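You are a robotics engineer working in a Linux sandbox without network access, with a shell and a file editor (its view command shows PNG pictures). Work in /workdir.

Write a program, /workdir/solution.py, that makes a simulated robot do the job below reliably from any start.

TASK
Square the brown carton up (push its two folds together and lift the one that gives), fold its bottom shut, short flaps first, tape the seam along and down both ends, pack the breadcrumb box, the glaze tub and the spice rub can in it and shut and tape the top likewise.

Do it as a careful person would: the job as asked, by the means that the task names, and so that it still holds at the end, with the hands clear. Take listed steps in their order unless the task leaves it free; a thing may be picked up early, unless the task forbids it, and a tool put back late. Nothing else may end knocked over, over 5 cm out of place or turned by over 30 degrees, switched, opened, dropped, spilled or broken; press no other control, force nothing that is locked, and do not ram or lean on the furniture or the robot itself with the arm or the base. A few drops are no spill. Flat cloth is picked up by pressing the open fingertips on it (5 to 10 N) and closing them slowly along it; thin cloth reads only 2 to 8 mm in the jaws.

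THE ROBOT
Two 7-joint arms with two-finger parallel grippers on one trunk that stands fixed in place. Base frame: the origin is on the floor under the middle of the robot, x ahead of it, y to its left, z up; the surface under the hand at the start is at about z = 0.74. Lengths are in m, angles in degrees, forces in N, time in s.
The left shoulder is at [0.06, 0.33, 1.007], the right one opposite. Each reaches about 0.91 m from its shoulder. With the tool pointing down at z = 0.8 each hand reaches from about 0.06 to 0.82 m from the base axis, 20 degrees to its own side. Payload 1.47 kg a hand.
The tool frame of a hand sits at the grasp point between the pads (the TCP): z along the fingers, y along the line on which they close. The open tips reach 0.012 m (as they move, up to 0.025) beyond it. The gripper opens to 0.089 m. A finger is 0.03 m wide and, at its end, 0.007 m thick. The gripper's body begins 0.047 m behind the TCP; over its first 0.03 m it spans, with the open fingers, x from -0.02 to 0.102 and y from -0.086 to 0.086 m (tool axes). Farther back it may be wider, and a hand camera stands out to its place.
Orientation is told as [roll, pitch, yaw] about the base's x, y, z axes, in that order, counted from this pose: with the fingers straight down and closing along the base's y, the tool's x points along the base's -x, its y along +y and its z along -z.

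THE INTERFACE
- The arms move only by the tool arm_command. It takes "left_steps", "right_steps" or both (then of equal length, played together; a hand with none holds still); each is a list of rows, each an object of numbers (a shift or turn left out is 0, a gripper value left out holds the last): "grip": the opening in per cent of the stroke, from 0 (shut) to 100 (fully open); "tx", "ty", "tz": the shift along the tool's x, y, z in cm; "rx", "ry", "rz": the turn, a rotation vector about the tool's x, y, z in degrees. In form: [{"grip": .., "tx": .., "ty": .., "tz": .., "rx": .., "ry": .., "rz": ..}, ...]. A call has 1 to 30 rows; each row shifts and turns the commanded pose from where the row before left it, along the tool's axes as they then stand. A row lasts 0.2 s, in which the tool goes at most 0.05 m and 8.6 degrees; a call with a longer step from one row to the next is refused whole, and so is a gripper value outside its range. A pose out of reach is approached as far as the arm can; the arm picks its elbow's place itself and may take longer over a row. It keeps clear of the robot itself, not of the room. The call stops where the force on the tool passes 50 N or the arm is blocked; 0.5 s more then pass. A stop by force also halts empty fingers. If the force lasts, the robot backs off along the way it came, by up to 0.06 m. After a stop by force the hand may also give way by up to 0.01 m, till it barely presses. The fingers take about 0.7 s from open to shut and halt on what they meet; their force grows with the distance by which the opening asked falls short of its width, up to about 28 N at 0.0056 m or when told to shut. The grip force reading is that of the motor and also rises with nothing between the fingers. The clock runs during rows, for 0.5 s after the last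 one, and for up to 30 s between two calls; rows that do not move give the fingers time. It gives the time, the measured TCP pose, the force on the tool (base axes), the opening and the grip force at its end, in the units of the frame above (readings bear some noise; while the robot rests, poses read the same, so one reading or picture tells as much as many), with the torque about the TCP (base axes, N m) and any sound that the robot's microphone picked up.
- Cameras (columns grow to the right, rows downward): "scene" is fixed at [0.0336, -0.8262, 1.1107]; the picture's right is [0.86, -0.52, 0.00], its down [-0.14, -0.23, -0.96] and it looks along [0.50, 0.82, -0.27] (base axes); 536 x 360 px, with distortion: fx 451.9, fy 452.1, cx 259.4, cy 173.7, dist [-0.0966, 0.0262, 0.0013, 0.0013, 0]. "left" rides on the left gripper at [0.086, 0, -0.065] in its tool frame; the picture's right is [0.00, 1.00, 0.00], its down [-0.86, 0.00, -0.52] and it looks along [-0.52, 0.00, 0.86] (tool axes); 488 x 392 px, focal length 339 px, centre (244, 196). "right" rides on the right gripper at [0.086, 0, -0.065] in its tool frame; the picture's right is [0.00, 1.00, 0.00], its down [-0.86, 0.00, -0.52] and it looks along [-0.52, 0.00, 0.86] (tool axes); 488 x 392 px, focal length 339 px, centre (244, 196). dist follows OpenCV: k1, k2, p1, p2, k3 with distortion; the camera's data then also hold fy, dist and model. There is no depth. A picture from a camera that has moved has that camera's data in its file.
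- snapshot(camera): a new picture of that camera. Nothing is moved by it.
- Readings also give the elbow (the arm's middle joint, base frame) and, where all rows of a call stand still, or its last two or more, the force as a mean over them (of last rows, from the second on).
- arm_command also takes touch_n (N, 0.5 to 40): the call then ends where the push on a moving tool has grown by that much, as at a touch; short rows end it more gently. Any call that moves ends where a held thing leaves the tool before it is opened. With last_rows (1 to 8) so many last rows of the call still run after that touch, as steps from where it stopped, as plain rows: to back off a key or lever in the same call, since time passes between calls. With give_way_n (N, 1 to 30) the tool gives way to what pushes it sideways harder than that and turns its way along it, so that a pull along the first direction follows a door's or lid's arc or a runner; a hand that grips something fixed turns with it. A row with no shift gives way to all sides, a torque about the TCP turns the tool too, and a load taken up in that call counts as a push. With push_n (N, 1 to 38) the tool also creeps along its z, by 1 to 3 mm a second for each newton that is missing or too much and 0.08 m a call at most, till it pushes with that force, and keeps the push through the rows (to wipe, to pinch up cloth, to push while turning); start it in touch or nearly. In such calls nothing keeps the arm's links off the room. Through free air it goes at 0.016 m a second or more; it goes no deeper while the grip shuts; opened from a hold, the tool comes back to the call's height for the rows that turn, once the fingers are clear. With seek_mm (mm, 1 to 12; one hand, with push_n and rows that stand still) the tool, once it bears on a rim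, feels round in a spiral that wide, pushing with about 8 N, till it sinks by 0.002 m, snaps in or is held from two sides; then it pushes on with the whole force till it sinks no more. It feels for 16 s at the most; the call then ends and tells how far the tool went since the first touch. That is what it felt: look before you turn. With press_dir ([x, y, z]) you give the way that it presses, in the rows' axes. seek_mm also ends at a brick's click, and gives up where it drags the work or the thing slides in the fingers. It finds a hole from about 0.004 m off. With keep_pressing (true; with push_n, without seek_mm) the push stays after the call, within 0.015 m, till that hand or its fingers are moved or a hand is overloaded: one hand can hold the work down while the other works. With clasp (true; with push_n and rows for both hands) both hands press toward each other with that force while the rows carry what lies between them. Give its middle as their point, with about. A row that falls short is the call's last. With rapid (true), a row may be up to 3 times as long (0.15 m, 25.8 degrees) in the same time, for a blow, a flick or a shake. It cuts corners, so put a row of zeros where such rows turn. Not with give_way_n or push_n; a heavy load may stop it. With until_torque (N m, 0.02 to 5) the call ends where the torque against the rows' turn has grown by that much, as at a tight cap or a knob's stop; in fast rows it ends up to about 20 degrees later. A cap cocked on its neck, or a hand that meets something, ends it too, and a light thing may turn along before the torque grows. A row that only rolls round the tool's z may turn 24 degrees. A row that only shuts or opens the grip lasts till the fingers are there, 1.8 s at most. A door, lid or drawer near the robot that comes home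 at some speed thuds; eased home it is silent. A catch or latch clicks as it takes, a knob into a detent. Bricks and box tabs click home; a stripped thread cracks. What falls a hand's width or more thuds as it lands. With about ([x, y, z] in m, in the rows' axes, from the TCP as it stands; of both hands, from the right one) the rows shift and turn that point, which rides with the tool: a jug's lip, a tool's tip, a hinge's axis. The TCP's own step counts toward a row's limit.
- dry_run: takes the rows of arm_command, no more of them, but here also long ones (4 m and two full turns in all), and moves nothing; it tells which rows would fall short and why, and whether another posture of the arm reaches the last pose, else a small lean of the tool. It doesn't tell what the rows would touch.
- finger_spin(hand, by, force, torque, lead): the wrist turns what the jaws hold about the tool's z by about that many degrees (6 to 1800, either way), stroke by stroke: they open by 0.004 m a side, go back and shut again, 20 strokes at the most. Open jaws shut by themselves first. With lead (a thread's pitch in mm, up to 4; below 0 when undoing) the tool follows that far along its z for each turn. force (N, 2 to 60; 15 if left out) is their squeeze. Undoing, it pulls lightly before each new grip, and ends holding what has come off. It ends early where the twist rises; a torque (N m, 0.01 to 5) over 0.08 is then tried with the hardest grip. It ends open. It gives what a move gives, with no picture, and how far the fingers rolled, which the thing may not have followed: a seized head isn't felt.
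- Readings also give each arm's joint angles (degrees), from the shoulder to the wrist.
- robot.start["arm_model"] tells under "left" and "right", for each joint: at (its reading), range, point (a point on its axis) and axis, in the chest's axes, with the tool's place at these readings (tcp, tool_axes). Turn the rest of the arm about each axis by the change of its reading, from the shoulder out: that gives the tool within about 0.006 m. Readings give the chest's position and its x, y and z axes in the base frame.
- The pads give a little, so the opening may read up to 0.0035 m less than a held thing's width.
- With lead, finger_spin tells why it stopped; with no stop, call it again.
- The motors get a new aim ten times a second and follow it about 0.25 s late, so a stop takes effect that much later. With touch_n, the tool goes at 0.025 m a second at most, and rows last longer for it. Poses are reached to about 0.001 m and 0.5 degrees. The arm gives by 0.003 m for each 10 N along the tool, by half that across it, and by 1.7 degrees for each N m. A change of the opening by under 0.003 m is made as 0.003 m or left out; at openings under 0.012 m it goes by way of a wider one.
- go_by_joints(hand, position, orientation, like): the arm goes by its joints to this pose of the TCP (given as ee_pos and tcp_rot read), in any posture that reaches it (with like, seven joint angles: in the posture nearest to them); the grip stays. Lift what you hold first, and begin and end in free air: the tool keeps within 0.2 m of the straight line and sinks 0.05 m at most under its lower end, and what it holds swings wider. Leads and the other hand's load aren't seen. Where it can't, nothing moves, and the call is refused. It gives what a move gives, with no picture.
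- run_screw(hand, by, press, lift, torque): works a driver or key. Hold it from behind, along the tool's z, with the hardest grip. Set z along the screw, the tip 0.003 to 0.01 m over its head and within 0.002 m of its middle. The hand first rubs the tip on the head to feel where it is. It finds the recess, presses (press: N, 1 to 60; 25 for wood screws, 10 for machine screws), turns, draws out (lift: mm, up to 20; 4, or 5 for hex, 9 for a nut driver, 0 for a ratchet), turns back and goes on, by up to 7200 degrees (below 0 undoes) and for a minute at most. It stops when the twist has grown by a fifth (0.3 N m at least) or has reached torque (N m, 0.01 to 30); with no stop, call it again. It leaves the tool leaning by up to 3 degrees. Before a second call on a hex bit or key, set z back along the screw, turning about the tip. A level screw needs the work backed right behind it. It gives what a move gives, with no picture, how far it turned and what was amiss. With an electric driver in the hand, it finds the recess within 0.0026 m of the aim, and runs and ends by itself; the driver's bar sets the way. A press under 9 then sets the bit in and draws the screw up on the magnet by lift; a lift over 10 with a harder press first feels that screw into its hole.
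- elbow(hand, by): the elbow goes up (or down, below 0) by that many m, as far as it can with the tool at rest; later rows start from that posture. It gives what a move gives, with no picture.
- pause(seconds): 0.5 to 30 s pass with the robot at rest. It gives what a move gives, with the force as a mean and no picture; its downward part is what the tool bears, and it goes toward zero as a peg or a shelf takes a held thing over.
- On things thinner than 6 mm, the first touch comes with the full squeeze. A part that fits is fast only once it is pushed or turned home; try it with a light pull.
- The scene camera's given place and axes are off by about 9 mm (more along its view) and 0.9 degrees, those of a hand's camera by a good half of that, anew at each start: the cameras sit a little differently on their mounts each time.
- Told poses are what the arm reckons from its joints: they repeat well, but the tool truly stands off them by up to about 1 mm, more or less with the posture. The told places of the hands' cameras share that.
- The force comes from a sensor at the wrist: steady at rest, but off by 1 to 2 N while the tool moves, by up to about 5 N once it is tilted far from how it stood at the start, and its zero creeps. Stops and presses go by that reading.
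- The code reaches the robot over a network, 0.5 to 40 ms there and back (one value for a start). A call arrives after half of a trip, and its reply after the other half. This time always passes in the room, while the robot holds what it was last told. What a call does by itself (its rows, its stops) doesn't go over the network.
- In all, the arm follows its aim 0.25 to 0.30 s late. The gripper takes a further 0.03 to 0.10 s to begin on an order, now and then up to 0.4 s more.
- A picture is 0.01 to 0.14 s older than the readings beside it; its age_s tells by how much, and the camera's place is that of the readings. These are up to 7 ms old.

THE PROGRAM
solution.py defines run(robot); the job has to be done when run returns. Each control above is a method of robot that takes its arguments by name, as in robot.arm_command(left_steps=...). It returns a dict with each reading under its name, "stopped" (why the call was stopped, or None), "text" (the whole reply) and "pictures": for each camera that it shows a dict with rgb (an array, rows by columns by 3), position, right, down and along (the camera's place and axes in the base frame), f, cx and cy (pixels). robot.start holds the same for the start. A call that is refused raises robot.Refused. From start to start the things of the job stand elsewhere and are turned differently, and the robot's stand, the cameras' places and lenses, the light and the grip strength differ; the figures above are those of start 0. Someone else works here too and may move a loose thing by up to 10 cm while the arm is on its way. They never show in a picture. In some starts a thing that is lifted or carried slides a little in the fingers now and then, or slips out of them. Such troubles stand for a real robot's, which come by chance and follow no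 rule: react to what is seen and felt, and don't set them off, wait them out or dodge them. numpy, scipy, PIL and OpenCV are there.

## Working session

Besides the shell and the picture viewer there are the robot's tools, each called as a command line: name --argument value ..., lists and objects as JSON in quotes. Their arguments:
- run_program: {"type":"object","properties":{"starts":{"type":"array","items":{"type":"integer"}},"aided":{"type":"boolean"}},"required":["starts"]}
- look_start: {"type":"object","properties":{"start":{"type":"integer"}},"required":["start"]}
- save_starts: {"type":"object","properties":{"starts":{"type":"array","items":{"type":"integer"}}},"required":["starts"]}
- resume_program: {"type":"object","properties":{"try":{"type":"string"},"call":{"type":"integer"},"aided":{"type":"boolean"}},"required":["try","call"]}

Start 0 reads:
t: 0.0
left_ee_pos: [0.416, 0.203, 1.019]
left_tcp_rot: [0.0, 0.0, 0.0]
left_wrist_force: [0.0, 0.0, 0.0]
left_wrist_torque: [0.0, 0.0, 0.0]
left_grip_width: 0.0889
left_grip_force: 0.0
left_joint angles: [24.7, -19.4, -4.4, 127.8, -1.5, 71.5, -159.0]
left_elbow: [0.0179, 0.354, 1.3009]
right_ee_pos: [0.4425, -0.1363, 1.0576]
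right_tcp_rot: [0.0, 0.0, 0.0]
right_wrist_force: [0.0, 0.0, 0.0]
right_wrist_torque: [0.0, 0.0, 0.0]
right_grip_width: 0.0889
right_grip_force: 0.0
right_joint angles: [56.0, -11.2, -26.3, 112.7, -5.0, 77.4, -148.8]
right_elbow: [0.073, -0.352, 1.3041]
chest position: [-0.0001, 0.0, 1.0069]
chest axes: [[1.0, 0.0, 0.0], [0.0, 1.0, 0.0], [0.0, 0.0, 1.0]]
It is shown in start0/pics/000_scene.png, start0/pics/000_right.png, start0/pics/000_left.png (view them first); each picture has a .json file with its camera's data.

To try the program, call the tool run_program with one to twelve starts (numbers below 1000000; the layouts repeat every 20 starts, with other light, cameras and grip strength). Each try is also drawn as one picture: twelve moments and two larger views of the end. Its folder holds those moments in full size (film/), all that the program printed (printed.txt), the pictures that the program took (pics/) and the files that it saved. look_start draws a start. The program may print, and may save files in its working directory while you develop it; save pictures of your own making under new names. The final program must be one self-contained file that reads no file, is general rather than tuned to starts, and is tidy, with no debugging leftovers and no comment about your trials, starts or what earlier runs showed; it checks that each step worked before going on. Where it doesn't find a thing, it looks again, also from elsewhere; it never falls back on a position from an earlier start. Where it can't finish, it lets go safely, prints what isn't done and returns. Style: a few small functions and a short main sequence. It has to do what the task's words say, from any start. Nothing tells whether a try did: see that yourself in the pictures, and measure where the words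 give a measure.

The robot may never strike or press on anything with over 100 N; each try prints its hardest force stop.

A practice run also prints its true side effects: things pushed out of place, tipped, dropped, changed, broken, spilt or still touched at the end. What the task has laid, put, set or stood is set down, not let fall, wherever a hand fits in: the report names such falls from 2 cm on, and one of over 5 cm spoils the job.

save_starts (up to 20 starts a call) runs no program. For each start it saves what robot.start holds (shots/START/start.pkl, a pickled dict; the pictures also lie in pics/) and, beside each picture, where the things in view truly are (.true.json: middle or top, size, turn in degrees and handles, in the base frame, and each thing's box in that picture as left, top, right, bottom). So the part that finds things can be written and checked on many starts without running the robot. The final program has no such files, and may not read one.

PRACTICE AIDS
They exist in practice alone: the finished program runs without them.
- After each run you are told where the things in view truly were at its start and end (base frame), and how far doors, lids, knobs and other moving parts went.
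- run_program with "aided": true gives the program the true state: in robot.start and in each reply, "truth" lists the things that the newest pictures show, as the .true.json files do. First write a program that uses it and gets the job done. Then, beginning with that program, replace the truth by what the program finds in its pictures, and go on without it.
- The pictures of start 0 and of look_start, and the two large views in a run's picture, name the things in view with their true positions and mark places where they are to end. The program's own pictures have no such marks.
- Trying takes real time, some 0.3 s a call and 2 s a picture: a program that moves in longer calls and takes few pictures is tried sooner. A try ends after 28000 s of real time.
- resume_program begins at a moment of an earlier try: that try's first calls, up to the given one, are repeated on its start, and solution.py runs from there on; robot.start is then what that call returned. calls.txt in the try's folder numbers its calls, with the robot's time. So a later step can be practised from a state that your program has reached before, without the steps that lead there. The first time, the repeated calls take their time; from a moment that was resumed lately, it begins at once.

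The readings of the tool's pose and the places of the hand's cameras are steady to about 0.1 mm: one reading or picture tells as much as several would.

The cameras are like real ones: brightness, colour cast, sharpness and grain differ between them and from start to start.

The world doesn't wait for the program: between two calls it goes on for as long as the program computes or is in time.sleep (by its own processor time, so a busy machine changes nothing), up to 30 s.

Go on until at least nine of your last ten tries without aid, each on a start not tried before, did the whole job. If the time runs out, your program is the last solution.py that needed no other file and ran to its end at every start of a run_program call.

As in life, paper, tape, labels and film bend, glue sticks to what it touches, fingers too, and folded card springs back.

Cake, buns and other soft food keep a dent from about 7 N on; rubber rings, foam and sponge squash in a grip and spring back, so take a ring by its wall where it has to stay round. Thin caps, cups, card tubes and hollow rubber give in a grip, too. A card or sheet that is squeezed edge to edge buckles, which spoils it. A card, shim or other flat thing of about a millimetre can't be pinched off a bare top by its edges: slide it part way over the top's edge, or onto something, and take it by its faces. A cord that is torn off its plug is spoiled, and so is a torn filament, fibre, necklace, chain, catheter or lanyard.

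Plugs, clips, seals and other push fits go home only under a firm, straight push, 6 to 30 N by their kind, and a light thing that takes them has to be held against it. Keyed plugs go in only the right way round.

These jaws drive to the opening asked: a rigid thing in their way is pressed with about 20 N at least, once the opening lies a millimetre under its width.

```bash
cd /workdir; ls -laR . | head -50; nproc; free -g; python3 -V; pip list 2>/dev/null
```

```text
.:
total 16
drwxr-xr-x  4 agent agent 4096 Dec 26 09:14 .
drwxr-xr-x 22 root  root  4096 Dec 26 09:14 ..
drwxr-xr-x  2 agent agent 4096 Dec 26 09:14 pics
drwxr-xr-x  3 agent agent 4096 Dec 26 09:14 start0

./pics:
total 8
drwxr-xr-x 2 agent agent 4096 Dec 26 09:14 .
drwxr-xr-x 4 agent agent 4096 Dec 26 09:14 ..

./start0:
total 12
drwxr-xr-x 3 agent agent 4096 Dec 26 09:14 .
drwxr-xr-x 4 agent agent 4096 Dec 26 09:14 ..
drwxr-xr-x 2 agent agent 4096 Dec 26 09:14 pics

./start0/pics:
total 800
drwxr-xr-x 2 agent agent   4096 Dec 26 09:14 .
drwxr-xr-x 3 agent agent   4096 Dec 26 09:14 ..
-rw-r--r-- 1 agent agent    191 Jan  1  1970 000_left.json
-rw-r--r-- 1 agent agent 241693 Jan  1  1970 000_left.png
-rw-r--r-- 1 agent agent    196 Jan  1  1970 000_right.json
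-rw-r--r-- 1 agent agent 268783 Jan  1  1970 000_right.png
-rw-r--r-- 1 agent agent    277 Jan  1  1970 000_scene.json
-rw-r--r-- 1 agent agent 281579 Jan  1  1970 000_scene.png
2
               total        used        free      shared  buff/cache   available
Mem:               3           0           3           0           0           3
Swap:              0           0           0
Python 3.13.15
```

View /workdir/start0/pics/000_scene.png

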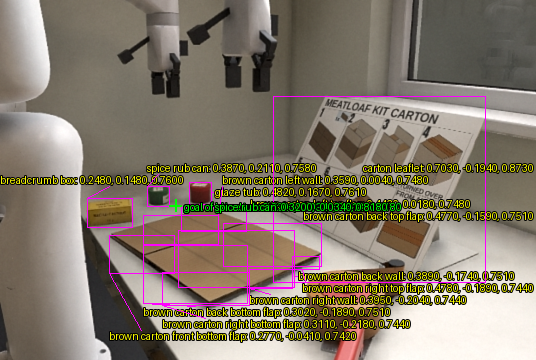

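View /workdir/start0/pics/000_right.png

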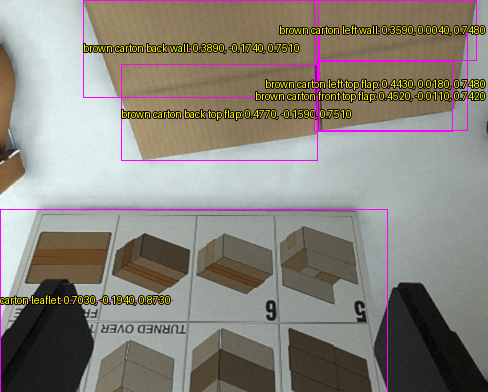

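View /workdir/start0/pics/000_left.png

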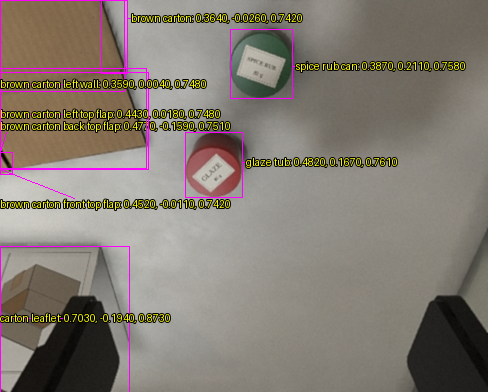

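save_starts --starts '[0,1,2,3,4,5,6,7,8,9,10,11,12,13,14,15,16,17,18,19]'

```text
shots/0: start.pkl, pics/000_scene.true.json, pics/000_right.true.json, pics/000_left.true.json
shots/1: start.pkl, pics/000_scene.true.json, pics/000_right.true.json, pics/000_left.true.json
shots/2: start.pkl, pics/000_scene.true.json, pics/000_right.true.json, pics/000_left.true.json
shots/3: start.pkl, pics/000_scene.true.json, pics/000_right.true.json, pics/000_left.true.json
shots/4: start.pkl, pics/000_scene.true.json, pics/000_right.true.json, pics/000_left.true.json
shots/5: start.pkl, pics/000_scene.true.json, pics/000_right.true.json, pics/000_left.true.json
shots/6: start.pkl, pics/000_scene.true.json, pics/000_right.true.json, pics/000_left.true.json
shots/7: start.pkl, pics/000_scene.true.json, pics/000_right.true.json, pics/000_left.true.json
shots/8: start.pkl, pics/000_scene.true.json, pics/000_right.true.json, pics/000_left.true.json
shots/9: start.pkl, pics/000_scene.true.json, pics/000_right.true.json, pics/000_left.true.json
shots/10: start.pkl, pics/000_scene.true.json, pics/000_right.true.json, pics/000_left.true.json
shots/11: start.pkl, pics/000_scene.true.json, pics/000_right.true.json, pics/000_left.true.json
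shots/12: start.pkl, pics/000_scene.true.json, pics/000_right.true.json, pics/000_left.true.json
shots/13: start.pkl, pics/000_scene.true.json, pics/000_right.true.json, pics/000_left.true.json
shots/14: start.pkl, pics/000_scene.true.json, pics/000_right.true.json, pics/000_left.true.json
shots/15: start.pkl, pics/000_scene.true.json, pics/000_right.true.json, pics/000_left.true.json
shots/16: start.pkl, pics/000_scene.true.json, pics/000_right.true.json, pics/000_left.true.json
shots/17: start.pkl, pics/000_scene.true.json, pics/000_right.true.json, pics/000_left.true.json
shots/18: start.pkl, pics/000_scene.true.json, pics/000_right.true.json, pics/000_left.true.json
shots/19: start.pkl, pics/000_scene.true.json, pics/000_right.true.json, pics/000_left.true.json
```

```bash
cd /workdir; cat start0/pics/*.json; python3 -c "import cv2,scipy,numpy,PIL;print(cv2.__version__,scipy.__version__,numpy.__version__,PIL.__version__)"; python3 -c "import matplotlib"; python3 -c "import mujoco"; which gcc g++
```

```text
{"position": [0.3281, 0.203, 1.0846], "right": [-0.0002, 1.0, 0.0005], "down": [0.8567, 0.0, 0.5159], "along": [0.5159, 0.0004, -0.8567], "f": 339.0, "cx": 244.0, "cy": 196.0, "age_s": 0.051}{"position": [0.3554, -0.1356, 1.1227], "right": [-0.0012, 1.0, 0.0008], "down": [0.8564, 0.0006, 0.5163], "along": [0.5163, 0.0012, -0.8564], "f": 339.0, "cx": 244.0, "cy": 196.0, "age_s": 0.043}{"position": [0.0336, -0.8262, 1.1107], "right": [0.8555, -0.5178, 0.0], "down": [-0.1389, -0.2295, -0.9633], "along": [0.4989, 0.8241, -0.2683], "f": 451.9, "cx": 259.4, "cy": 173.7, "fy": 452.1, "dist": [-0.0966, 0.0262, 0.0013, 0.0013, 0], "model": "radial", "age_s": 0.063}4.12.0 1.16.1 2.3.5 12.3.0Traceback (most recent call last):
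  File "<string>", line 1, in <module>
    import matplotlib
ModuleNotFoundError: No module named 'matplotlib'
which: no gcc in (/usr/local/sbin:/usr/local/bin:/usr/sbin:/usr/bin:/sbin:/bin)
which: no g++ in (/usr/local/sbin:/usr/local/bin:/usr/sbin:/usr/bin:/sbin:/bin)
```

```bash
cd /workdir; ls shots/0 shots/0/pics; cat shots/0/pics/000_scene.true.json; echo; python3 -c "
import pickle
s=pickle.load(open('shots/0/start.pkl','rb'))
for k,v in s.items():
    if k=='pictures':
        for c,p in v.items(): print(c,{a:(b if a!='rgb' else b.shape) for a,b in p.items()})
    else: print(k,':',v)
"; python3 -c "import mujoco"; python3 -c "import numba"; python3 -c "import skimage"; python3 -c "import torch"
```

```text
shots/0:
pics
start.pkl

shots/0/pics:
000_left.json
000_left.png
000_left.true.json
000_right.json
000_right.png
000_right.true.json
000_scene.json
000_scene.png
000_scene.true.json
{"time_s": 0.0, "things": [{"name": "brown carton", "centre": [0.364, -0.026, 0.742], "size": [0.21, 0.101, 0.004], "yaw": -80.0, "tilt": 0, "foot_top_z": [0.74, 0.743]}, {"name": "breadcrumb box", "centre": [0.248, 0.148, 0.76], "size": [0.095, 0.052, 0.04], "yaw": 167.0, "tilt": 0, "foot_top_z": [0.74, 0.78], "box": [87, 198, 132, 227]}, {"name": "brown carton inside", "top": [0.32, -0.034, 0.818], "size": [0.198, 0.138], "yaw": -80.0}, {"name": "glaze tub", "centre": [0.482, 0.167, 0.761], "size": [0.054, 0.054, 0.043], "yaw": 135.0, "tilt": 0, "foot_top_z": [0.74, 0.783], "box": [189, 182, 211, 204]}, {"name": "spice rub can", "centre": [0.387, 0.211, 0.758], "size": [0.052, 0.052, 0.036], "yaw": 71.0, "tilt": 0, "foot_top_z": [0.74, 0.776], "box": [147, 186, 169, 206]}, {"name": "brown carton back top flap", "centre": [0.477, -0.159, 0.751], "handles": [[0.506, -0.154, 0.751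]], "moves": "turns", "axis": [-0.17, 0.99, 0.0], "pivot": [0.439, -0.165, 0.751], "now": 0.0, "shut_open": [90.0, 0.0], "box": [223, 223, 321, 266]}, {"name": "brown carton back wall", "centre": [0.389, -0.174, 0.751], "moves": "turns", "axis": [-0.99, -0.17, 0.0], "pivot": [0.407, -0.277, 0.749], "now": 178.0, "shut_open": [90.0, 0.0], "box": [178, 230, 294, 287]}, {"name": "brown carton right top flap", "centre": [0.478, -0.189, 0.744], "handles": [[0.508, -0.184, 0.744]], "moves": "turns", "axis": [0.17, -0.98, 0.03], "pivot": [0.441, -0.196, 0.744], "now": -0.0, "shut_open": [90.0, 0.0], "box": [292, 256, 319, 269]}, {"name": "brown carton right wall", "centre": [0.395, -0.204, 0.744], "moves": "turns", "axis": [-0.99, -0.17, 0.0], "pivot": [0.382, -0.13, 0.743], "now": 2.0, "shut_open": [90.0, 0.0], "box": [249, 269, 292, 288]}, {"name": "brown carton left top flap", "centre": [0.443, 0.018, 0.748], "handles": [[0.472, 0.023, 0.748]], "moves": "turns", "axis": [-0.17, 0.98, -0.03], "pivot": [0.405, 0.012, 0.748], "now": 0.0, "shut_open": [90.0, 0.0], "box": [181, 207, 246, 231]}, {"name": "brown carton front top flap", "centre": [0.452, -0.011, 0.742], "handles": [[0.481, -0.006, 0.742]], "moves": "turns", "axis": [0.17, -0.99, 0.0], "pivot": [0.414, -0.018, 0.742], "now": 0.0, "shut_open": [90.0, 0.0]}, {"name": "brown carton back bottom flap", "centre": [0.302, -0.189, 0.751], "handles": [[0.278, -0.227, 0.751]], "moves": "turns", "axis": [0.17, -0.99, 0.0], "pivot": [0.34, -0.182, 0.751], "now": 0.0, "shut_open": [90.0, 0.0], "box": [143, 245, 247, 303]}, {"name": "brown carton left wall", "centre": [0.359, 0.004, 0.748], "moves": "turns", "axis": [-0.99, -0.17, 0.0], "pivot": [0.372, -0.07, 0.749], "now": 2.0, "shut_open": [90.0, 0.0], "box": [143, 215, 218, 244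]}, {"name": "brown carton right bottom flap", "centre": [0.311, -0.218, 0.744], "handles": [[0.277, -0.199, 0.744]], "moves": "turns", "axis": [-0.17, 0.98, -0.03], "pivot": [0.348, -0.211, 0.744], "now": -0.0, "shut_open": [90.0, 0.0], "box": [162, 272, 249, 305]}, {"name": "carton leaflet", "centre": [0.703, -0.194, 0.873], "size": [0.42, 0.193, 0.265], "yaw": -90.0, "tilt": 0, "foot_top_z": [0.74, 1.005], "box": [273, 96, 485, 282]}, {"name": "brown carton front bottom flap", "centre": [0.277, -0.041, 0.742], "handles": [[0.241, -0.013, 0.742]], "moves": "turns", "axis": [-0.17, 0.99, 0.0], "pivot": [0.314, -0.035, 0.742], "now": 0.0, "shut_open": [90.0, 0.0], "box": [109, 235, 174, 273]}]}
stopped : None
text : t: 0.0
left_ee_pos: [0.416, 0.203, 1.019]
left_tcp_rot: [0.0, 0.0, 0.0]
left_wrist_force: [0.0, 0.0, 0.0]
left_wrist_torque: [0.0, 0.0, 0.0]
left_grip_width: 0.0889
left_grip_force: 0.0
left_joint angles: [24.7, -19.4, -4.4, 127.8, -1.5, 71.5, -159.0]
left_elbow: [0.0179, 0.354, 1.3009]
right_ee_pos: [0.4425, -0.1363, 1.0576]
right_tcp_rot: [0.0, 0.0, 0.0]
right_wrist_force: [0.0, 0.0, 0.0]
right_wrist_torque: [0.0, 0.0, 0.0]
right_grip_width: 0.0889
right_grip_force: 0.0
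right_joint angles: [56.0, -11.2, -26.3, 112.7, -5.0, 77.4, -148.8]
right_elbow: [0.073, -0.352, 1.3041]
chest position: [-0.0001, 0.0, 1.0069]
chest axes: [[1.0, 0.0, 0.0], [0.0, 1.0, 0.0], [0.0, 0.0, 1.0]]
t : 0.0
left_ee_pos : [0.416, 0.203, 1.019]
left_tcp_rot : [0.0, 0.0, 0.0]
left_wrist_force : [0.0, 0.0, 0.0]
left_wrist_torque : [0.0, 0.0, 0.0]
left_grip_width : 0.0889
left_grip_force : 0.0
left_joint angles : [24.7, -19.4, -4.4, 127.8, -1.5, 71.5, -159.0]
left_elbow : [0.0179, 0.354, 1.3009]
right_ee_pos : [0.4425, -0.1363, 1.0576]
right_tcp_rot : [0.0, 0.0, 0.0]
right_wrist_force : [0.0, 0.0, 0.0]
right_wrist_torque : [0.0, 0.0, 0.0]
right_grip_width : 0.0889
right_grip_force : 0.0
right_joint angles : [56.0, -11.2, -26.3, 112.7, -5.0, 77.4, -148.8]
right_elbow : [0.073, -0.352, 1.3041]
chest position : [-0.0001, 0.0, 1.0069]
chest axes : [[1.0, 0.0, 0.0], [0.0, 1.0, 0.0], [0.0, 0.0, 1.0]]
scene {'position': array([ 0.0336, -0.8262,  1.1107]), 'right': array([ 0.8555, -0.5178,  0.    ]), 'down': array([-0.1389, -0.2295, -0.9633]), 'along': array([ 0.4989,  0.8241, -0.2683]), 'f': 451.9, 'cx': 259.4, 'cy': 173.7, 'fy': 452.1, 'dist': array([-0.0966,  0.0262,  0.0013,  0.0013,  0.    ]), 'model': 'radial', 'age_s': 0.063, 'rgb': (360, 536, 3)}
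right {'position': array([ 0.3554, -0.1356,  1.1227]), 'right': array([-1.2e-03,  1.0e+00,  8.0e-04]), 'down': array([8.564e-01, 6.000e-04, 5.163e-01]), 'along': array([ 0.5163,  0.0012, -0.8564]), 'f': 339.0, 'cx': 244.0, 'cy': 196.0, 'age_s': 0.043, 'rgb': (392, 488, 3)}
left {'position': array([0.3281, 0.203 , 1.0846]), 'right': array([-2.e-04,  1.e+00,  5.e-04]), 'down': array([0.8567, 0.    , 0.5159]), 'along': array([ 5.159e-01,  4.000e-04, -8.567e-01]), 'f': 339.0, 'cx': 244.0, 'cy': 196.0, 'age_s': 0.051, 'rgb': (392, 488, 3)}
arm_model : {'left': {'at': [24.67, -19.39, -4.36, 127.82, -1.53, 71.54, -158.98], 'range': [[-175.0, 175.0], [-116.0, 118.0], [-175.0, 175.0], [-3.0, 181.0], [-175.0, 175.0], [-95.0, 178.0], [-175.0, 175.0]], 'point': [[0.06, 0.33, 0.0], [0.06, 0.33, 0.0], [-0.0284, 0.3706, 0.2764], [0.0181, 0.3536, 0.2938], [0.345, 0.2301, 0.2587], [0.345, 0.2301, 0.2587], [0.4159, 0.2028, 0.1616]], 'axis': [[0.0, 0.0, -1.0], [0.4174, 0.9087, 0.0], [0.3017, -0.1386, -0.9433], [0.351, 0.936, -0.0253], [-0.8852, 0.3405, 0.317], [0.359, 0.9333, 0.0], [0.0003, -0.0002, 1.0]], 'slides': [False, False, False, False, False, False, False], 'tcp': [0.4158, 0.2029, 0.0118], 'tool_axes': [[-1.0, 0.0004, 0.0003], [0.0004, 1.0, 0.0002], [-0.0003, 0.0002, -1.0]]}, 'right': {'at': [56.01, -11.15, -26.34, 112.66, -5.03, 77.36, -148.81], 'range': [[-175.0, 175.0], [-116.0, 118.0], [-175.0, 175.0], [-3.0, 181.0], [-175.0, 175.0], [-95.0, 178.0], [-175.0, 175.0]], 'point': [[0.06, -0.33, 0.0], [0.06, -0.33, 0.0], [0.0283, -0.377, 0.2875], [0.0734, -0.3517, 0.2966], [0.3773, -0.1757, 0.2972], [0.3773, -0.1757, 0.2972], [0.4423, -0.1362, 0.2003]], 'axis': [[0.0, 0.0, 1.0], [-0.8291, 0.5591, 0.0], [-0.1081, -0.1604, 0.9811], [-0.4997, 0.8619, 0.0858], [0.8347, 0.5056, -0.2181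], [-0.518, 0.8554, 0.0003], [0.0005, 0.0007, -1.0]], 'slides': [False, False, False, False, False, False, False], 'tcp': [0.4424, -0.1361, 0.0505], 'tool_axes': [[-1.0, -0.0003, -0.0005], [-0.0003, 1.0, 0.0007], [0.0005, 0.0007, -1.0]]}}Traceback (most recent call last):
  File "<string>", line 1, in <module>
    import numba
ModuleNotFoundError: No module named 'numba'
Traceback (most recent call last):
  File "<string>", line 1, in <module>
    import skimage
ModuleNotFoundError: No module named 'skimage'
Traceback (most recent call last):
  File "<string>", line 1, in <module>
    import torch
ModuleNotFoundError: No module named 'torch'
```

```bash
cd /workdir; mkdir -p tmp; python3 -c "
from PIL import Image
import numpy as np
im=Image.open('shots/0/pics/000_scene.png'); im.resize((im.width*3,im.height*3),Image.LANCZOS).save('tmp/a.png')
W=Image.new('RGB',(536*4,360*5))
for i in range(20):
    W.paste(Image.open(f'shots/{i}/pics/000_scene.png'),((i%4)*536,(i//4)*360))
W.save('tmp/b.png')
"
```

```text
(no output)
```

View /workdir/tmp/a.png

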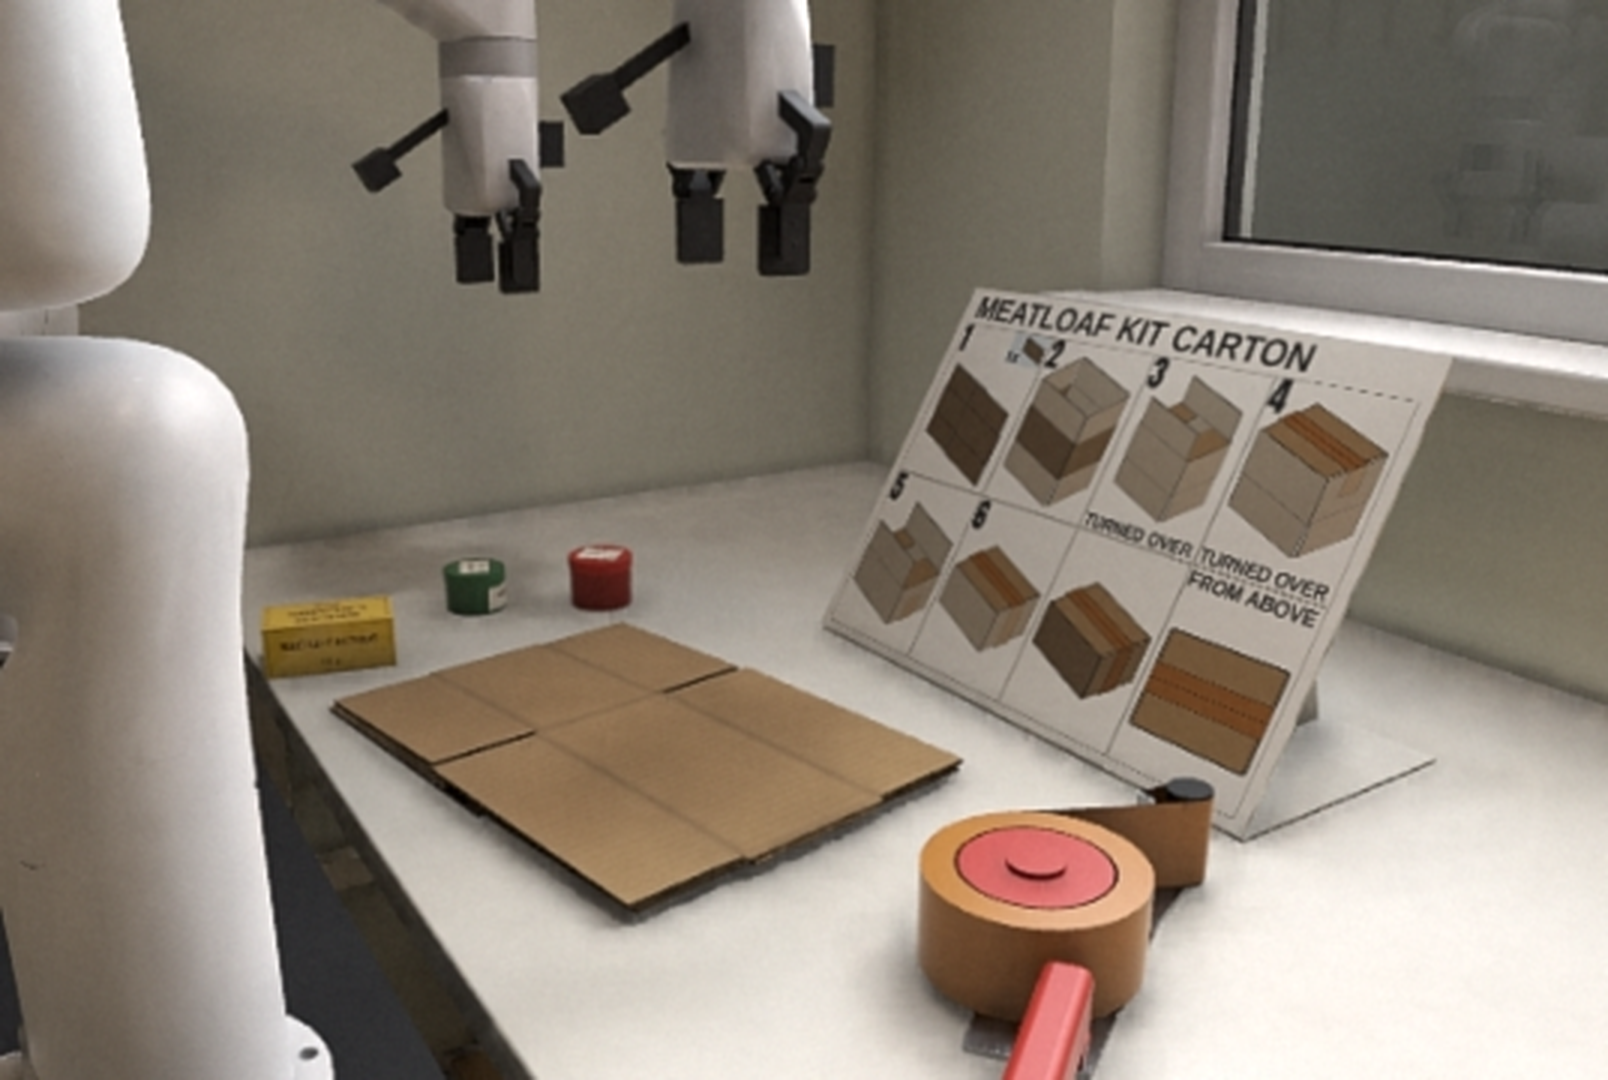

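View /workdir/tmp/b.png

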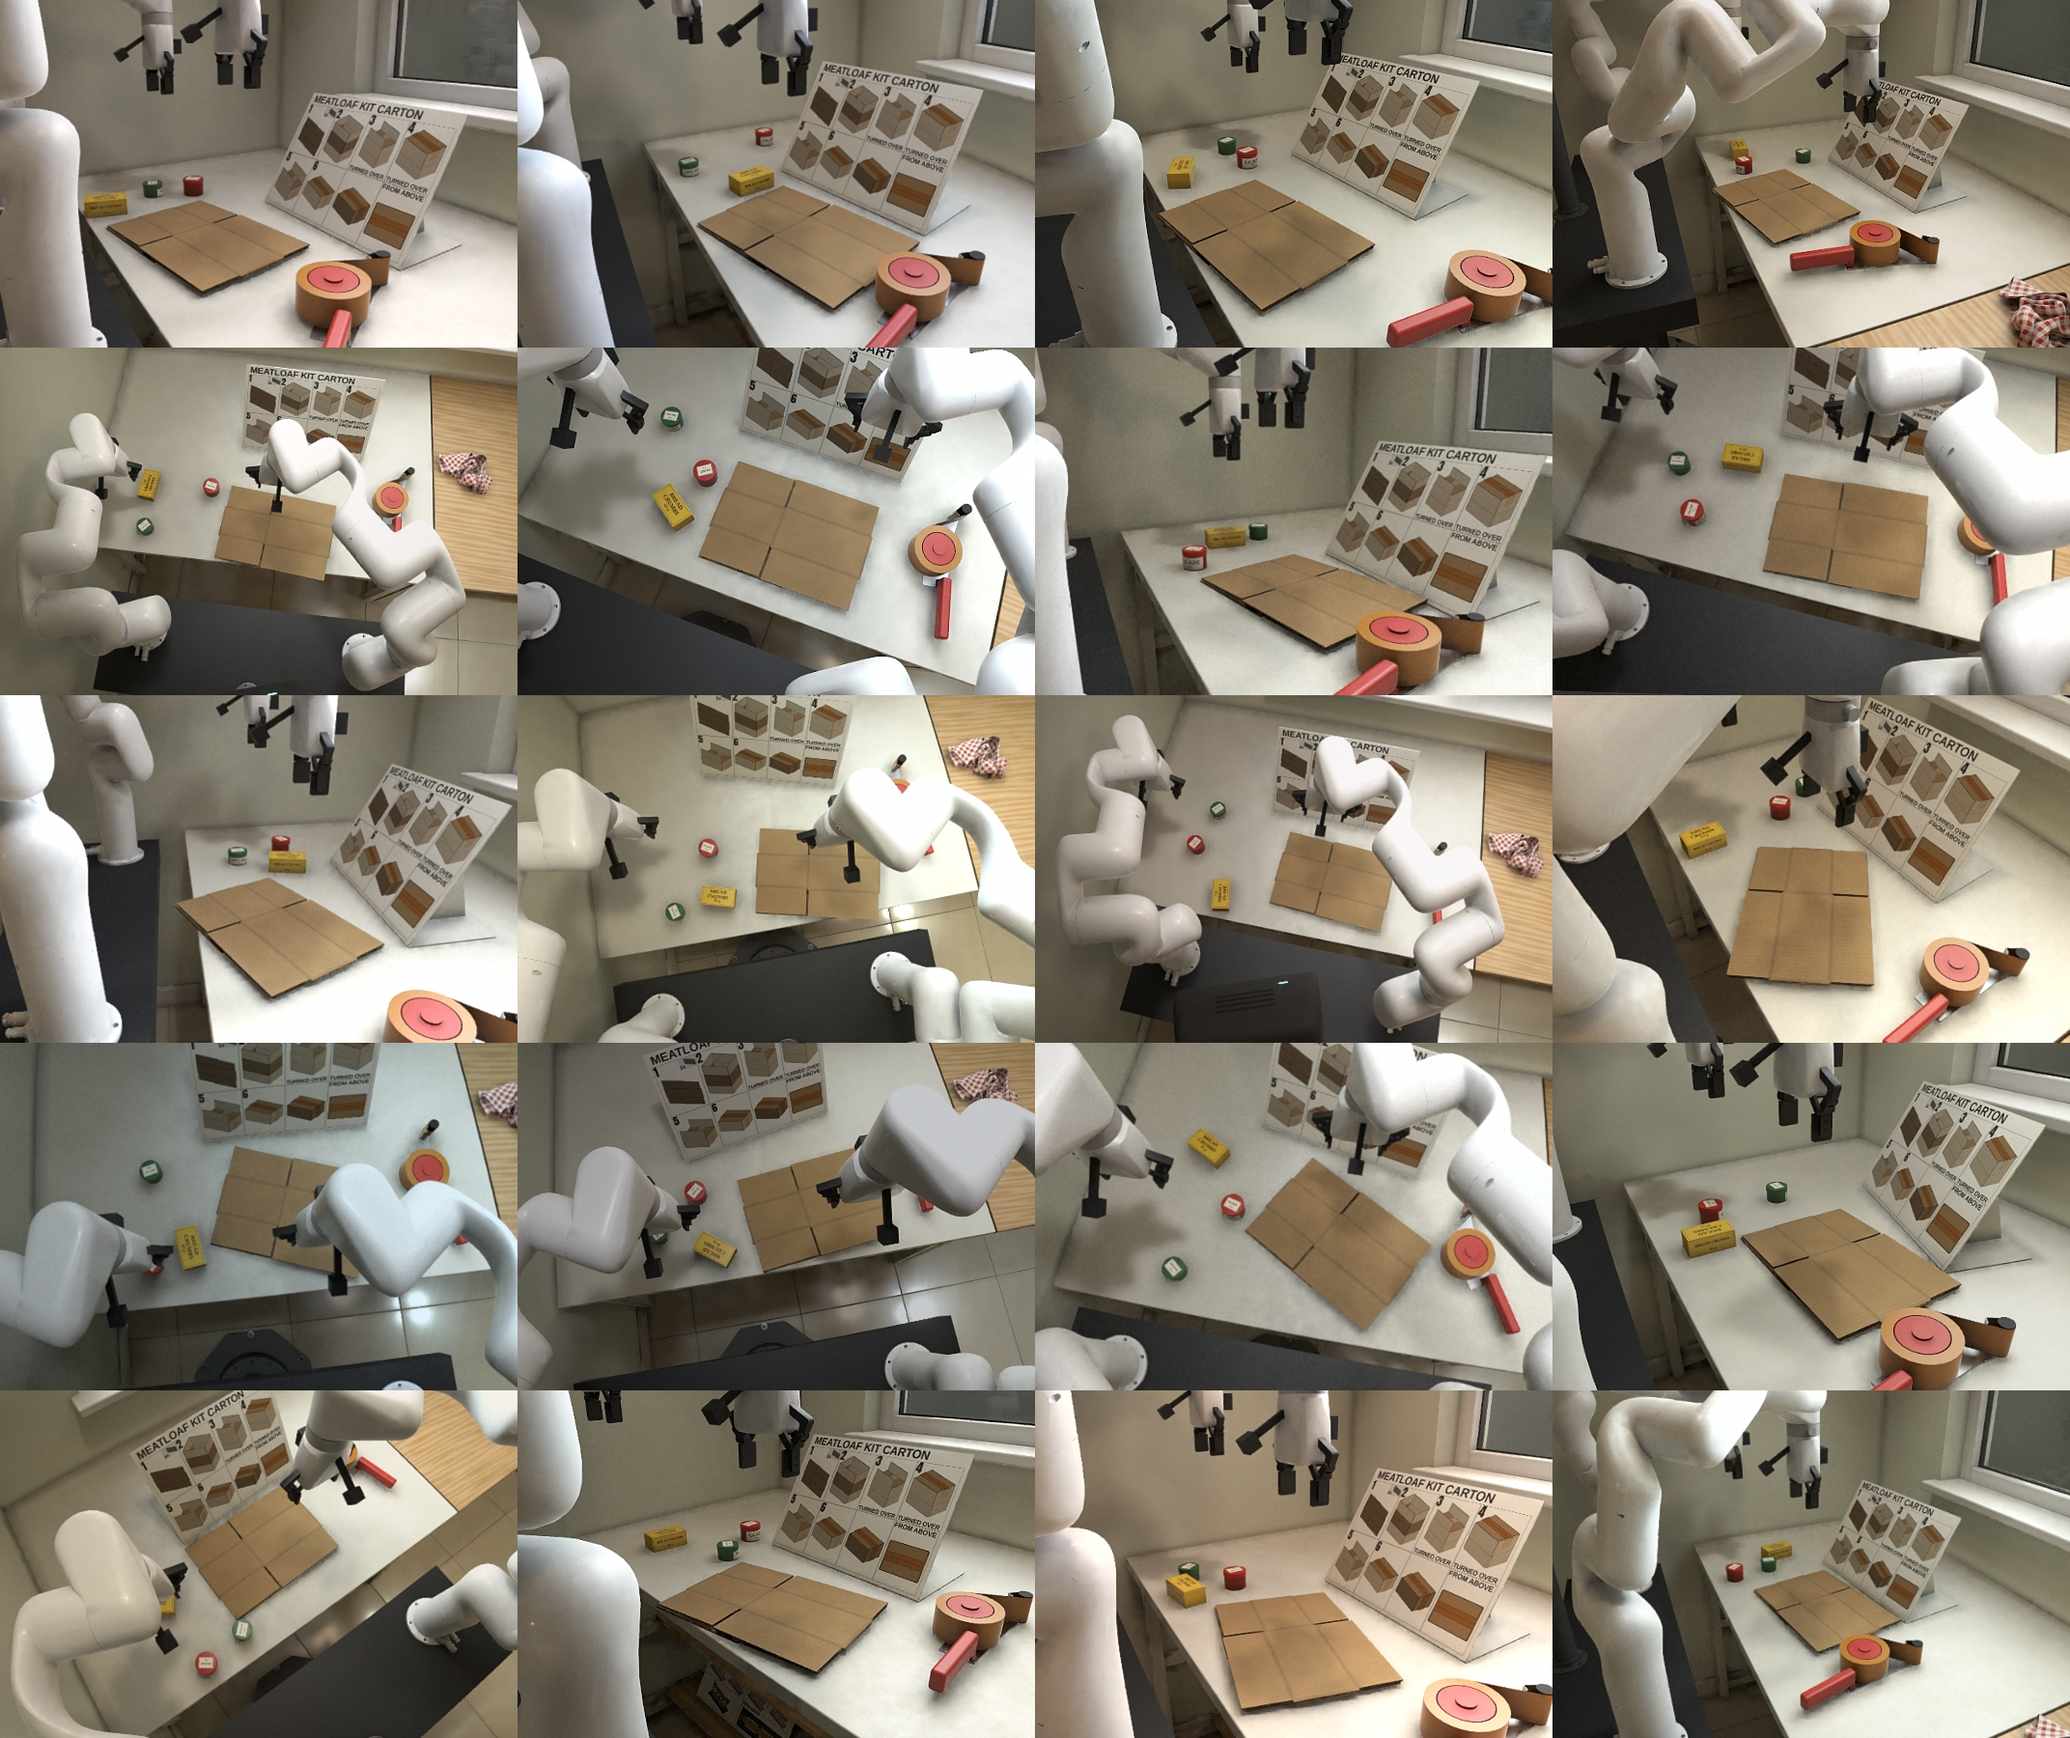

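```bash
mkdir -p /workdir/dev && cd /workdir && cat > dev/lib0.py <<'EOF'
import numpy as np, cv2, json, pickle
from scipy.spatial.transform import Rotation as Rot, Slerp
from PIL import Image
np.set_printoptions(precision=4, suppress=True, linewidth=200)
R0 = np.diag([-1., 1., -1.])
X, Y, Z = np.eye(3)
def V(*a): return np.array(a, float)
def unit(v): return np.asarray(v, float) / np.linalg.norm(v)
def rot(axis, deg): return Rot.from_rotvec(unit(axis) * np.radians(deg)).as_matrix()
def from_rpy(r): return Rot.from_euler('xyz', r, degrees=True).as_matrix() @ R0
def to_rpy(R): return Rot.from_matrix(R @ R0.T).as_euler('xyz', degrees=True)
def frame(z, x):
    z = unit(z); x = unit(x - z * np.dot(x, z))
    return np.column_stack([x, np.cross(z, x), z])
def look_at(eye, target, up):
    """tool pose so that the hand camera sits at eye and looks at target; `up` ~ picture's up"""
    a = unit(target - eye); d = unit(-(up - a * np.dot(up, a))); r = np.cross(d, a)
    C = np.column_stack([r, d, a])
    Ct = np.column_stack([V(0, 1, 0), unit(V(-.8566, 0, -.516)), unit(V(-.516, 0, .8566))])
    R = C @ Ct.T
    return eye - R @ V(.086, 0, -.065), R

class Bot:
    def __init__(s, robot):
        s.r = robot; s.last = robot.start; s.truth = {}; s.n = 0
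        s.cmd = {}
        s.take(robot.start); s.sync()
    def take(s, rep):
        if 'left_ee_pos' in rep: s.last = rep
        for t in rep.get('truth', []) or []:
            s.truth[t['name']] = t
        return rep
    def pose(s, h): return np.array(s.last[h + '_ee_pos']), from_rpy(s.last[h + '_tcp_rot'])
    def force(s, h): return np.array(s.last[h + '_wrist_force'])
    def sync(s, h=None):
        for k in ([h] if h else ['left', 'right']): s.cmd[k] = s.pose(k)
    def show(s, tag=''):
        o = f"[{tag}] t={s.last['t']:.1f} stop={s.last.get('stopped')}"
        for h in ('left', 'right'):
            o += f"\n   {h[0]} p={V(*s.last[h+'_ee_pos'])} r={s.last[h+'_tcp_rot']} F={s.last[h+'_wrist_force']} T={s.last[h+'_wrist_torque']} w={s.last[h+'_grip_width']} gf={s.last[h+'_grip_force']} q={s.last[h+'_joint angles']}"
        print(o)
    def snap(s, cam, name=None):
        rep = s.r.snapshot(camera=cam); s.take(rep)
        p = rep['pictures'][cam]
        if name: Image.fromarray(p['rgb']).save(name + '.png'); pickle.dump(p, open(name + '.pkl', 'wb'))
        return p
    def rows(s, h, poses):
        p, R = s.cmd[h]; out = []
        for q, Q, g in poses:
            d = R.T @ (q - p) * 100; w = Rot.from_matrix(R.T @ Q).as_rotvec(degrees=True)
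            row = dict(tx=d[0], ty=d[1], tz=d[2], rx=w[0], ry=w[1], rz=w[2])
            if g is not None: row['grip'] = g
            out.append({k: float(v) for k, v in row.items()}); p, R = q, Q
        return out
    def play(s, left=None, right=None, **kw):
        """left/right: lists of (p,R,grip), one for a row"""
        n = max(len(left or []), len(right or []))
        paths = {h: list(P) + [P[-1]] * (n - len(P)) for h, P in (('left', left), ('right', right)) if P}
        for i in range(0, n, 30):
            args = {h + '_steps': s.rows(h, P[i:i + 30]) for h, P in paths.items()}
            rep = s.take(s.r.arm_command(**args, **kw))
            for h, P in paths.items(): s.cmd[h] = P[i:i + 30][-1][:2]
            if rep['stopped']:
                print('STOPPED', rep['stopped'])
                for h in paths: s.sync(h)
                break
        return rep
    def line(s, a, b, g=None, step=.04, turn=8., n=None):
        (p, R), (q, Q) = a, b
        w = Rot.from_matrix(R.T @ Q).as_rotvec()
        n = n or max(1, int(np.ceil(max(np.linalg.norm(q - p) / step, np.degrees(np.linalg.norm(w)) / turn))))
        return [(p + (q - p) * k / n, R @ Rot.from_rotvec(w * k / n).as_matrix(), g) for k in range(1, n + 1)]
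    def via(s, h, pts, g=None, step=.04, turn=8.):
        cur = s.cmd[h]; out = []
        for w in pts:
            nxt = (cur[0] if w[0] is None else np.asarray(w[0], float), cur[1] if w[1] is None else w[1])
            out += s.line(cur, nxt, w[2] if len(w) > 2 else g, step, turn); cur = nxt
        return out
    def go(s, h, p=None, R=None, g=None, step=.04, turn=8., **kw):
        return s.play(**{h: s.via(h, [(p, R)], g, step, turn)}, **kw)
    def grip(s, h, g):
        return s.play(**{h: [(*s.cmd[h], g)]})
EOF
cat > dev/mk.sh <<'EOF'
#!/bin/bash
cd /workdir; cat "$@" > solution.py; python3 -c "import ast;ast.parse(open('solution.py').read())"
EOF
chmod +x dev/mk.sh
cat > dev/e1.py <<'EOF'
def run(robot):
    b = Bot(robot)
    print(robot.start['truth'])
    print([m for m in dir(robot) if not m.startswith('_')])
    b.show('start')
    # leaflet
    L = b.truth['carton leaflet']; c = V(*L['centre']); n = rot(Z, L['yaw'] + 90) @ X
    side = np.cross(Z, n)
    rep = b.go('left', V(.35, .4, 1.0))
    print(rep['text']); print(rep.keys(), rep['pictures'].keys() if 'pictures' in rep else None)
    for i, (dy, dz) in enumerate([(0, 0), (.1, .05), (-.1, .05), (.1, -.05), (-.1, -.05)]):
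        tgt = c - n * .03 + side * dy + Z * dz + n * dz * .5
        d = .36 if i == 0 else .2
        eye = tgt + d * unit(-n * .75 + Z * .66)
        p, R = look_at(eye, tgt, Z)
        R = R
        # camera above the fingers would be upside down; use the default side
        p, R = look_at(eye, tgt, -Z)
        b.go('right', p, R); b.show(f'leaf{i}')
        b.snap('right', f'leaf{i}')
    G = b.truth['red tape gun']; c = V(*G['centre']); u = rot(Z, G['yaw']) @ X; v = np.cross(Z, u)
    b.go('right', V(.4, -.35, 1.05), R0)
    for i, (tgt, d, dist) in enumerate([(c, Z - .05 * u, .33), (c + u * .1, Z - .05 * u, .17), (c - u * .03, Z - .05 * u, .2), (c + u * .08, Z - .7 * u, .2)]):
        p, R = look_at(tgt + unit(d) * dist, tgt, -u)
        b.go('right', p, R); b.show(f'gun{i}')
        b.snap('right', f'gun{i}')
    print(b.truth)
EOF
dev/mk.sh dev/lib0.py dev/e1.py
```

```text
(no output)
```

run_program --starts '[5]' --aided true

```text
start 5: the program ran to its end; ended at 23 s after 20 calls; force stops 0; side effects: none; picture: runs/002_start5/film.png
truly, at the start (base frame, m): brown carton middle [0.43, -0.073, 0.742], turned -90.0 degrees; breadcrumb box middle [0.388, 0.125, 0.76], turned -124.0 degrees; brown carton inside top [0.385, -0.073, 0.818], turned -90.0 degrees; glaze tub middle [0.491, 0.086, 0.761], turned 125.0 degrees; spice rub can middle [0.599, 0.223, 0.758], turned -80.0 degrees; carton leaflet middle [0.734, -0.148, 0.873], turned -90.0 degrees; brown carton back top flap middle [0.519, -0.223, 0.751], turned to 0.0 degrees (shut 90.0, open 0.0); brown carton back wall middle [0.43, -0.223, 0.751], turned to 178.0 degrees (shut 90.0, open 0.0); brown carton front top flap middle [0.519, -0.073, 0.742], turned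 to 0.0 degrees (shut 90.0, open 0.0); brown carton left top flap middle [0.515, -0.043, 0.748], turned to 0.0 degrees (shut 90.0, open 0.0); red tape gun middle [0.459, -0.484, 0.769], turned 10.0 degrees; brown carton back bottom flap middle [0.341, -0.223, 0.751], turned to 0.0 degrees (shut 90.0, open 0.0); brown carton left wall middle [0.43, -0.043, 0.748], turned to 2.0 degrees (shut 90.0, open 0.0); brown carton front bottom flap middle [0.341, -0.073, 0.742], turned to 0.0 degrees (shut 90.0, open 0.0); brown carton left bottom flap middle [0.345, -0.043, 0.748], turned to 0.0 degrees (shut 90.0, open 0.0)
truly, at the end (base frame, m): brown carton middle [0.43, -0.073, 0.742], turned -90.0 degrees; breadcrumb box middle [0.388, 0.125, 0.76], turned -124.0 degrees; brown carton inside top [0.385, -0.073, 0.818], turned -90.0 degrees; glaze tub middle [0.491, 0.086, 0.761], turned 125.0 degrees; spice rub can middle [0.599, 0.223, 0.758], turned -80.0 degrees; red tape gun middle [0.459, -0.484, 0.769], turned 10.0 degrees; brown carton right top flap middle [0.515, -0.253, 0.744], turned to -0.0 degrees (shut 90.0, open 0.0); brown carton back top flap middle [0.519, -0.223, 0.751], turned to 0.0 degrees (shut 90.0, open 0.0); brown carton back wall middle [0.43, -0.223, 0.751], turned to 178.0 degrees (shut 90.0, open 0.0); brown carton back bottom flap middle [0.341, -0.223, 0.751], turned to 0.0 degrees (shut 90.0, open 0.0); carton leaflet middle [0.734, -0.148, 0.873], turned -90.0 degrees; brown carton left wall middle [0.43, -0.043, 0.748], turned to 2.0 degrees (shut 90.0, open 0.0); brown carton left bottom flap middle [0.345, -0.043, 0.748], turned to 0.0 degrees (shut 90.0, open 0.0); brown carton left top flap middle [0.515, -0.043, 0.748], turned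 to 0.0 degrees (shut 90.0, open 0.0); brown carton front top flap middle [0.519, -0.073, 0.742], turned to 0.0 degrees (shut 90.0, open 0.0); brown carton front bottom flap middle [0.341, -0.073, 0.742], turned to 0.0 degrees (shut 90.0, open 0.0)
truly, parts that move: brown carton back top flap turns from 90 (shut) to 0 (open) degrees: 0 at the start, 0 to 0 on the way, 0 at the end; brown carton back wall turns from 90 (shut) to 0 (open) degrees: 178 at the start, 178 to 178 on the way, 178 at the end; brown carton front top flap turns from 90 (shut) to 0 (open) degrees: 0 at the start, 0 to 0 on the way, 0 at the end; brown carton left top flap turns from 90 (shut) to 0 (open) degrees: 0 at the start, 0 to 0 on the way, 0 at the end; brown carton back bottom flap turns from 90 (shut) to 0 (open) degrees: 0 at the start, 0 to 0 on the way, 0 at the end; brown carton left wall turns from 90 (shut) to 0 (open) degrees: 2 at the start, 2 to 2 on the way, 2 at the end; brown carton front bottom flap turns from 90 (shut) to 0 (open) degrees: 0 at the start, 0 to 0 on the way, 0 at the end; brown carton left bottom flap turns from 90 (shut) to 0 (open) degrees: 0 at the start, 0 to 0 on the way, 0 at the end
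ton left top flap': {'name': 'brown carton left top flap', 'centre': [0.515, -0.043, 0.748], 'handles': [[0.545, -0.043, 0.748]], 'moves': 'turns', 'axis': [0.0, 1.0, -0.03], 'pivot': [0.477, -0.043, 0.748], 'now': 0.0, 'shut_open': [90.0, 0.0]}, 'red tape gun': {'name': 'red tape gun', 'centre': [0.459, -0.484, 0.769], 'size': [0.307, 0.125, 0.058], 'yaw': 10.0, 'tilt': 0, 'foot_top_z': [0.74, 0.798], 'handles': [[0.37, -0.517, 0.769]]}, 'brown carton back bottom flap': {'name': 'brown carton back bottom flap', 'centre': [0.341, -0.223, 0.751], 'handles': [[0.311, -0.257, 0.751]], 'moves': 'turns', 'axis': [0.0, -1.0, 0.0], 'pivot': [0.379, -0.223, 0.751], 'now': 0.0, 'shut_open': [90.0, 0.0]}, 'brown carton left wall': {'name': 'brown carton left wall', 'centre': [0.43, -0.043, 0.748], 'moves': 'turns', 'axis': [-1.0, 0.0, 0.0], 'pivot': [0.43, -0.118, 0.749], 'now': 2.0, 'shut_open': [90.0, 0.0]}, 'brown carton front bottom flap': {'name': 'brown carton front bottom flap', 'centre': [0.341, -0.073, 0.742], 'handles': [[0.311, -0.039, 0.742]], 'moves': 'turns', 'axis': [0.0, 1.0, 0.0], 'pivot': [0.379, -0.073, 0.742], 'now': 0.0, 'shut_open': [90.0, 0.0]}, 'brown carton left bottom flap': {'name': 'brown carton left bottom flap', 'centre': [0.345, -0.043, 0.748], 'handles': [[0.315, -0.067, 0.749]], 'moves': 'turns', 'axis': [0.0, -1.0, 0.03], 'pivot': [0.383, -0.043, 0.748], 'now': 0.0, 'shut_open': [90.0, 0.0]}, 'brown carton right top flap': {'name': 'brown carton right top flap', 'centre': [0.515, -0.253, 0.744], 'handles': [[0.545, -0.253, 0.744]], 'moves': 'turns', 'axis': [0.0, -1.0, 0.03], 'pivot': [0.477, -0.253, 0.744], 'now': -0.0, 'shut_open': [90.0, 0.0]}, 'brown carton right wall': {'name': 'brown carton right wall', 'centre': [0.43, -0.253, 0.744], 'moves':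 'turns', 'axis': [-1.0, 0.0, 0.0], 'pivot': [0.43, -0.178, 0.743], 'now': 2.0, 'shut_open': [90.0, 0.0]}, 'brown carton right bottom flap': {'name': 'brown carton right bottom flap', 'centre': [0.345, -0.253, 0.744], 'handles': [[0.315, -0.229, 0.744]], 'moves': 'turns', 'axis': [0.0, 1.0, -0.03], 'pivot': [0.383, -0.253, 0.744], 'now': -0.0, 'shut_open': [90.0, 0.0]}, 'red napkin': {'name': 'red napkin', 'centre': [0.657, -0.764, 0.761], 'corners': [[0.577, -0.828, 0.747], [0.642, -0.865, 0.743], [0.707, -0.67, 0.756], [0.651, -0.673, 0.754]], 'top_z': 0.8, 'own_corners': [[0.615, -0.744, 0.741], [0.642, -0.865, 0.743], [0.632, -0.705, 0.77], [0.667, -0.677, 0.74]], 'lies_open': 0.2}}
```

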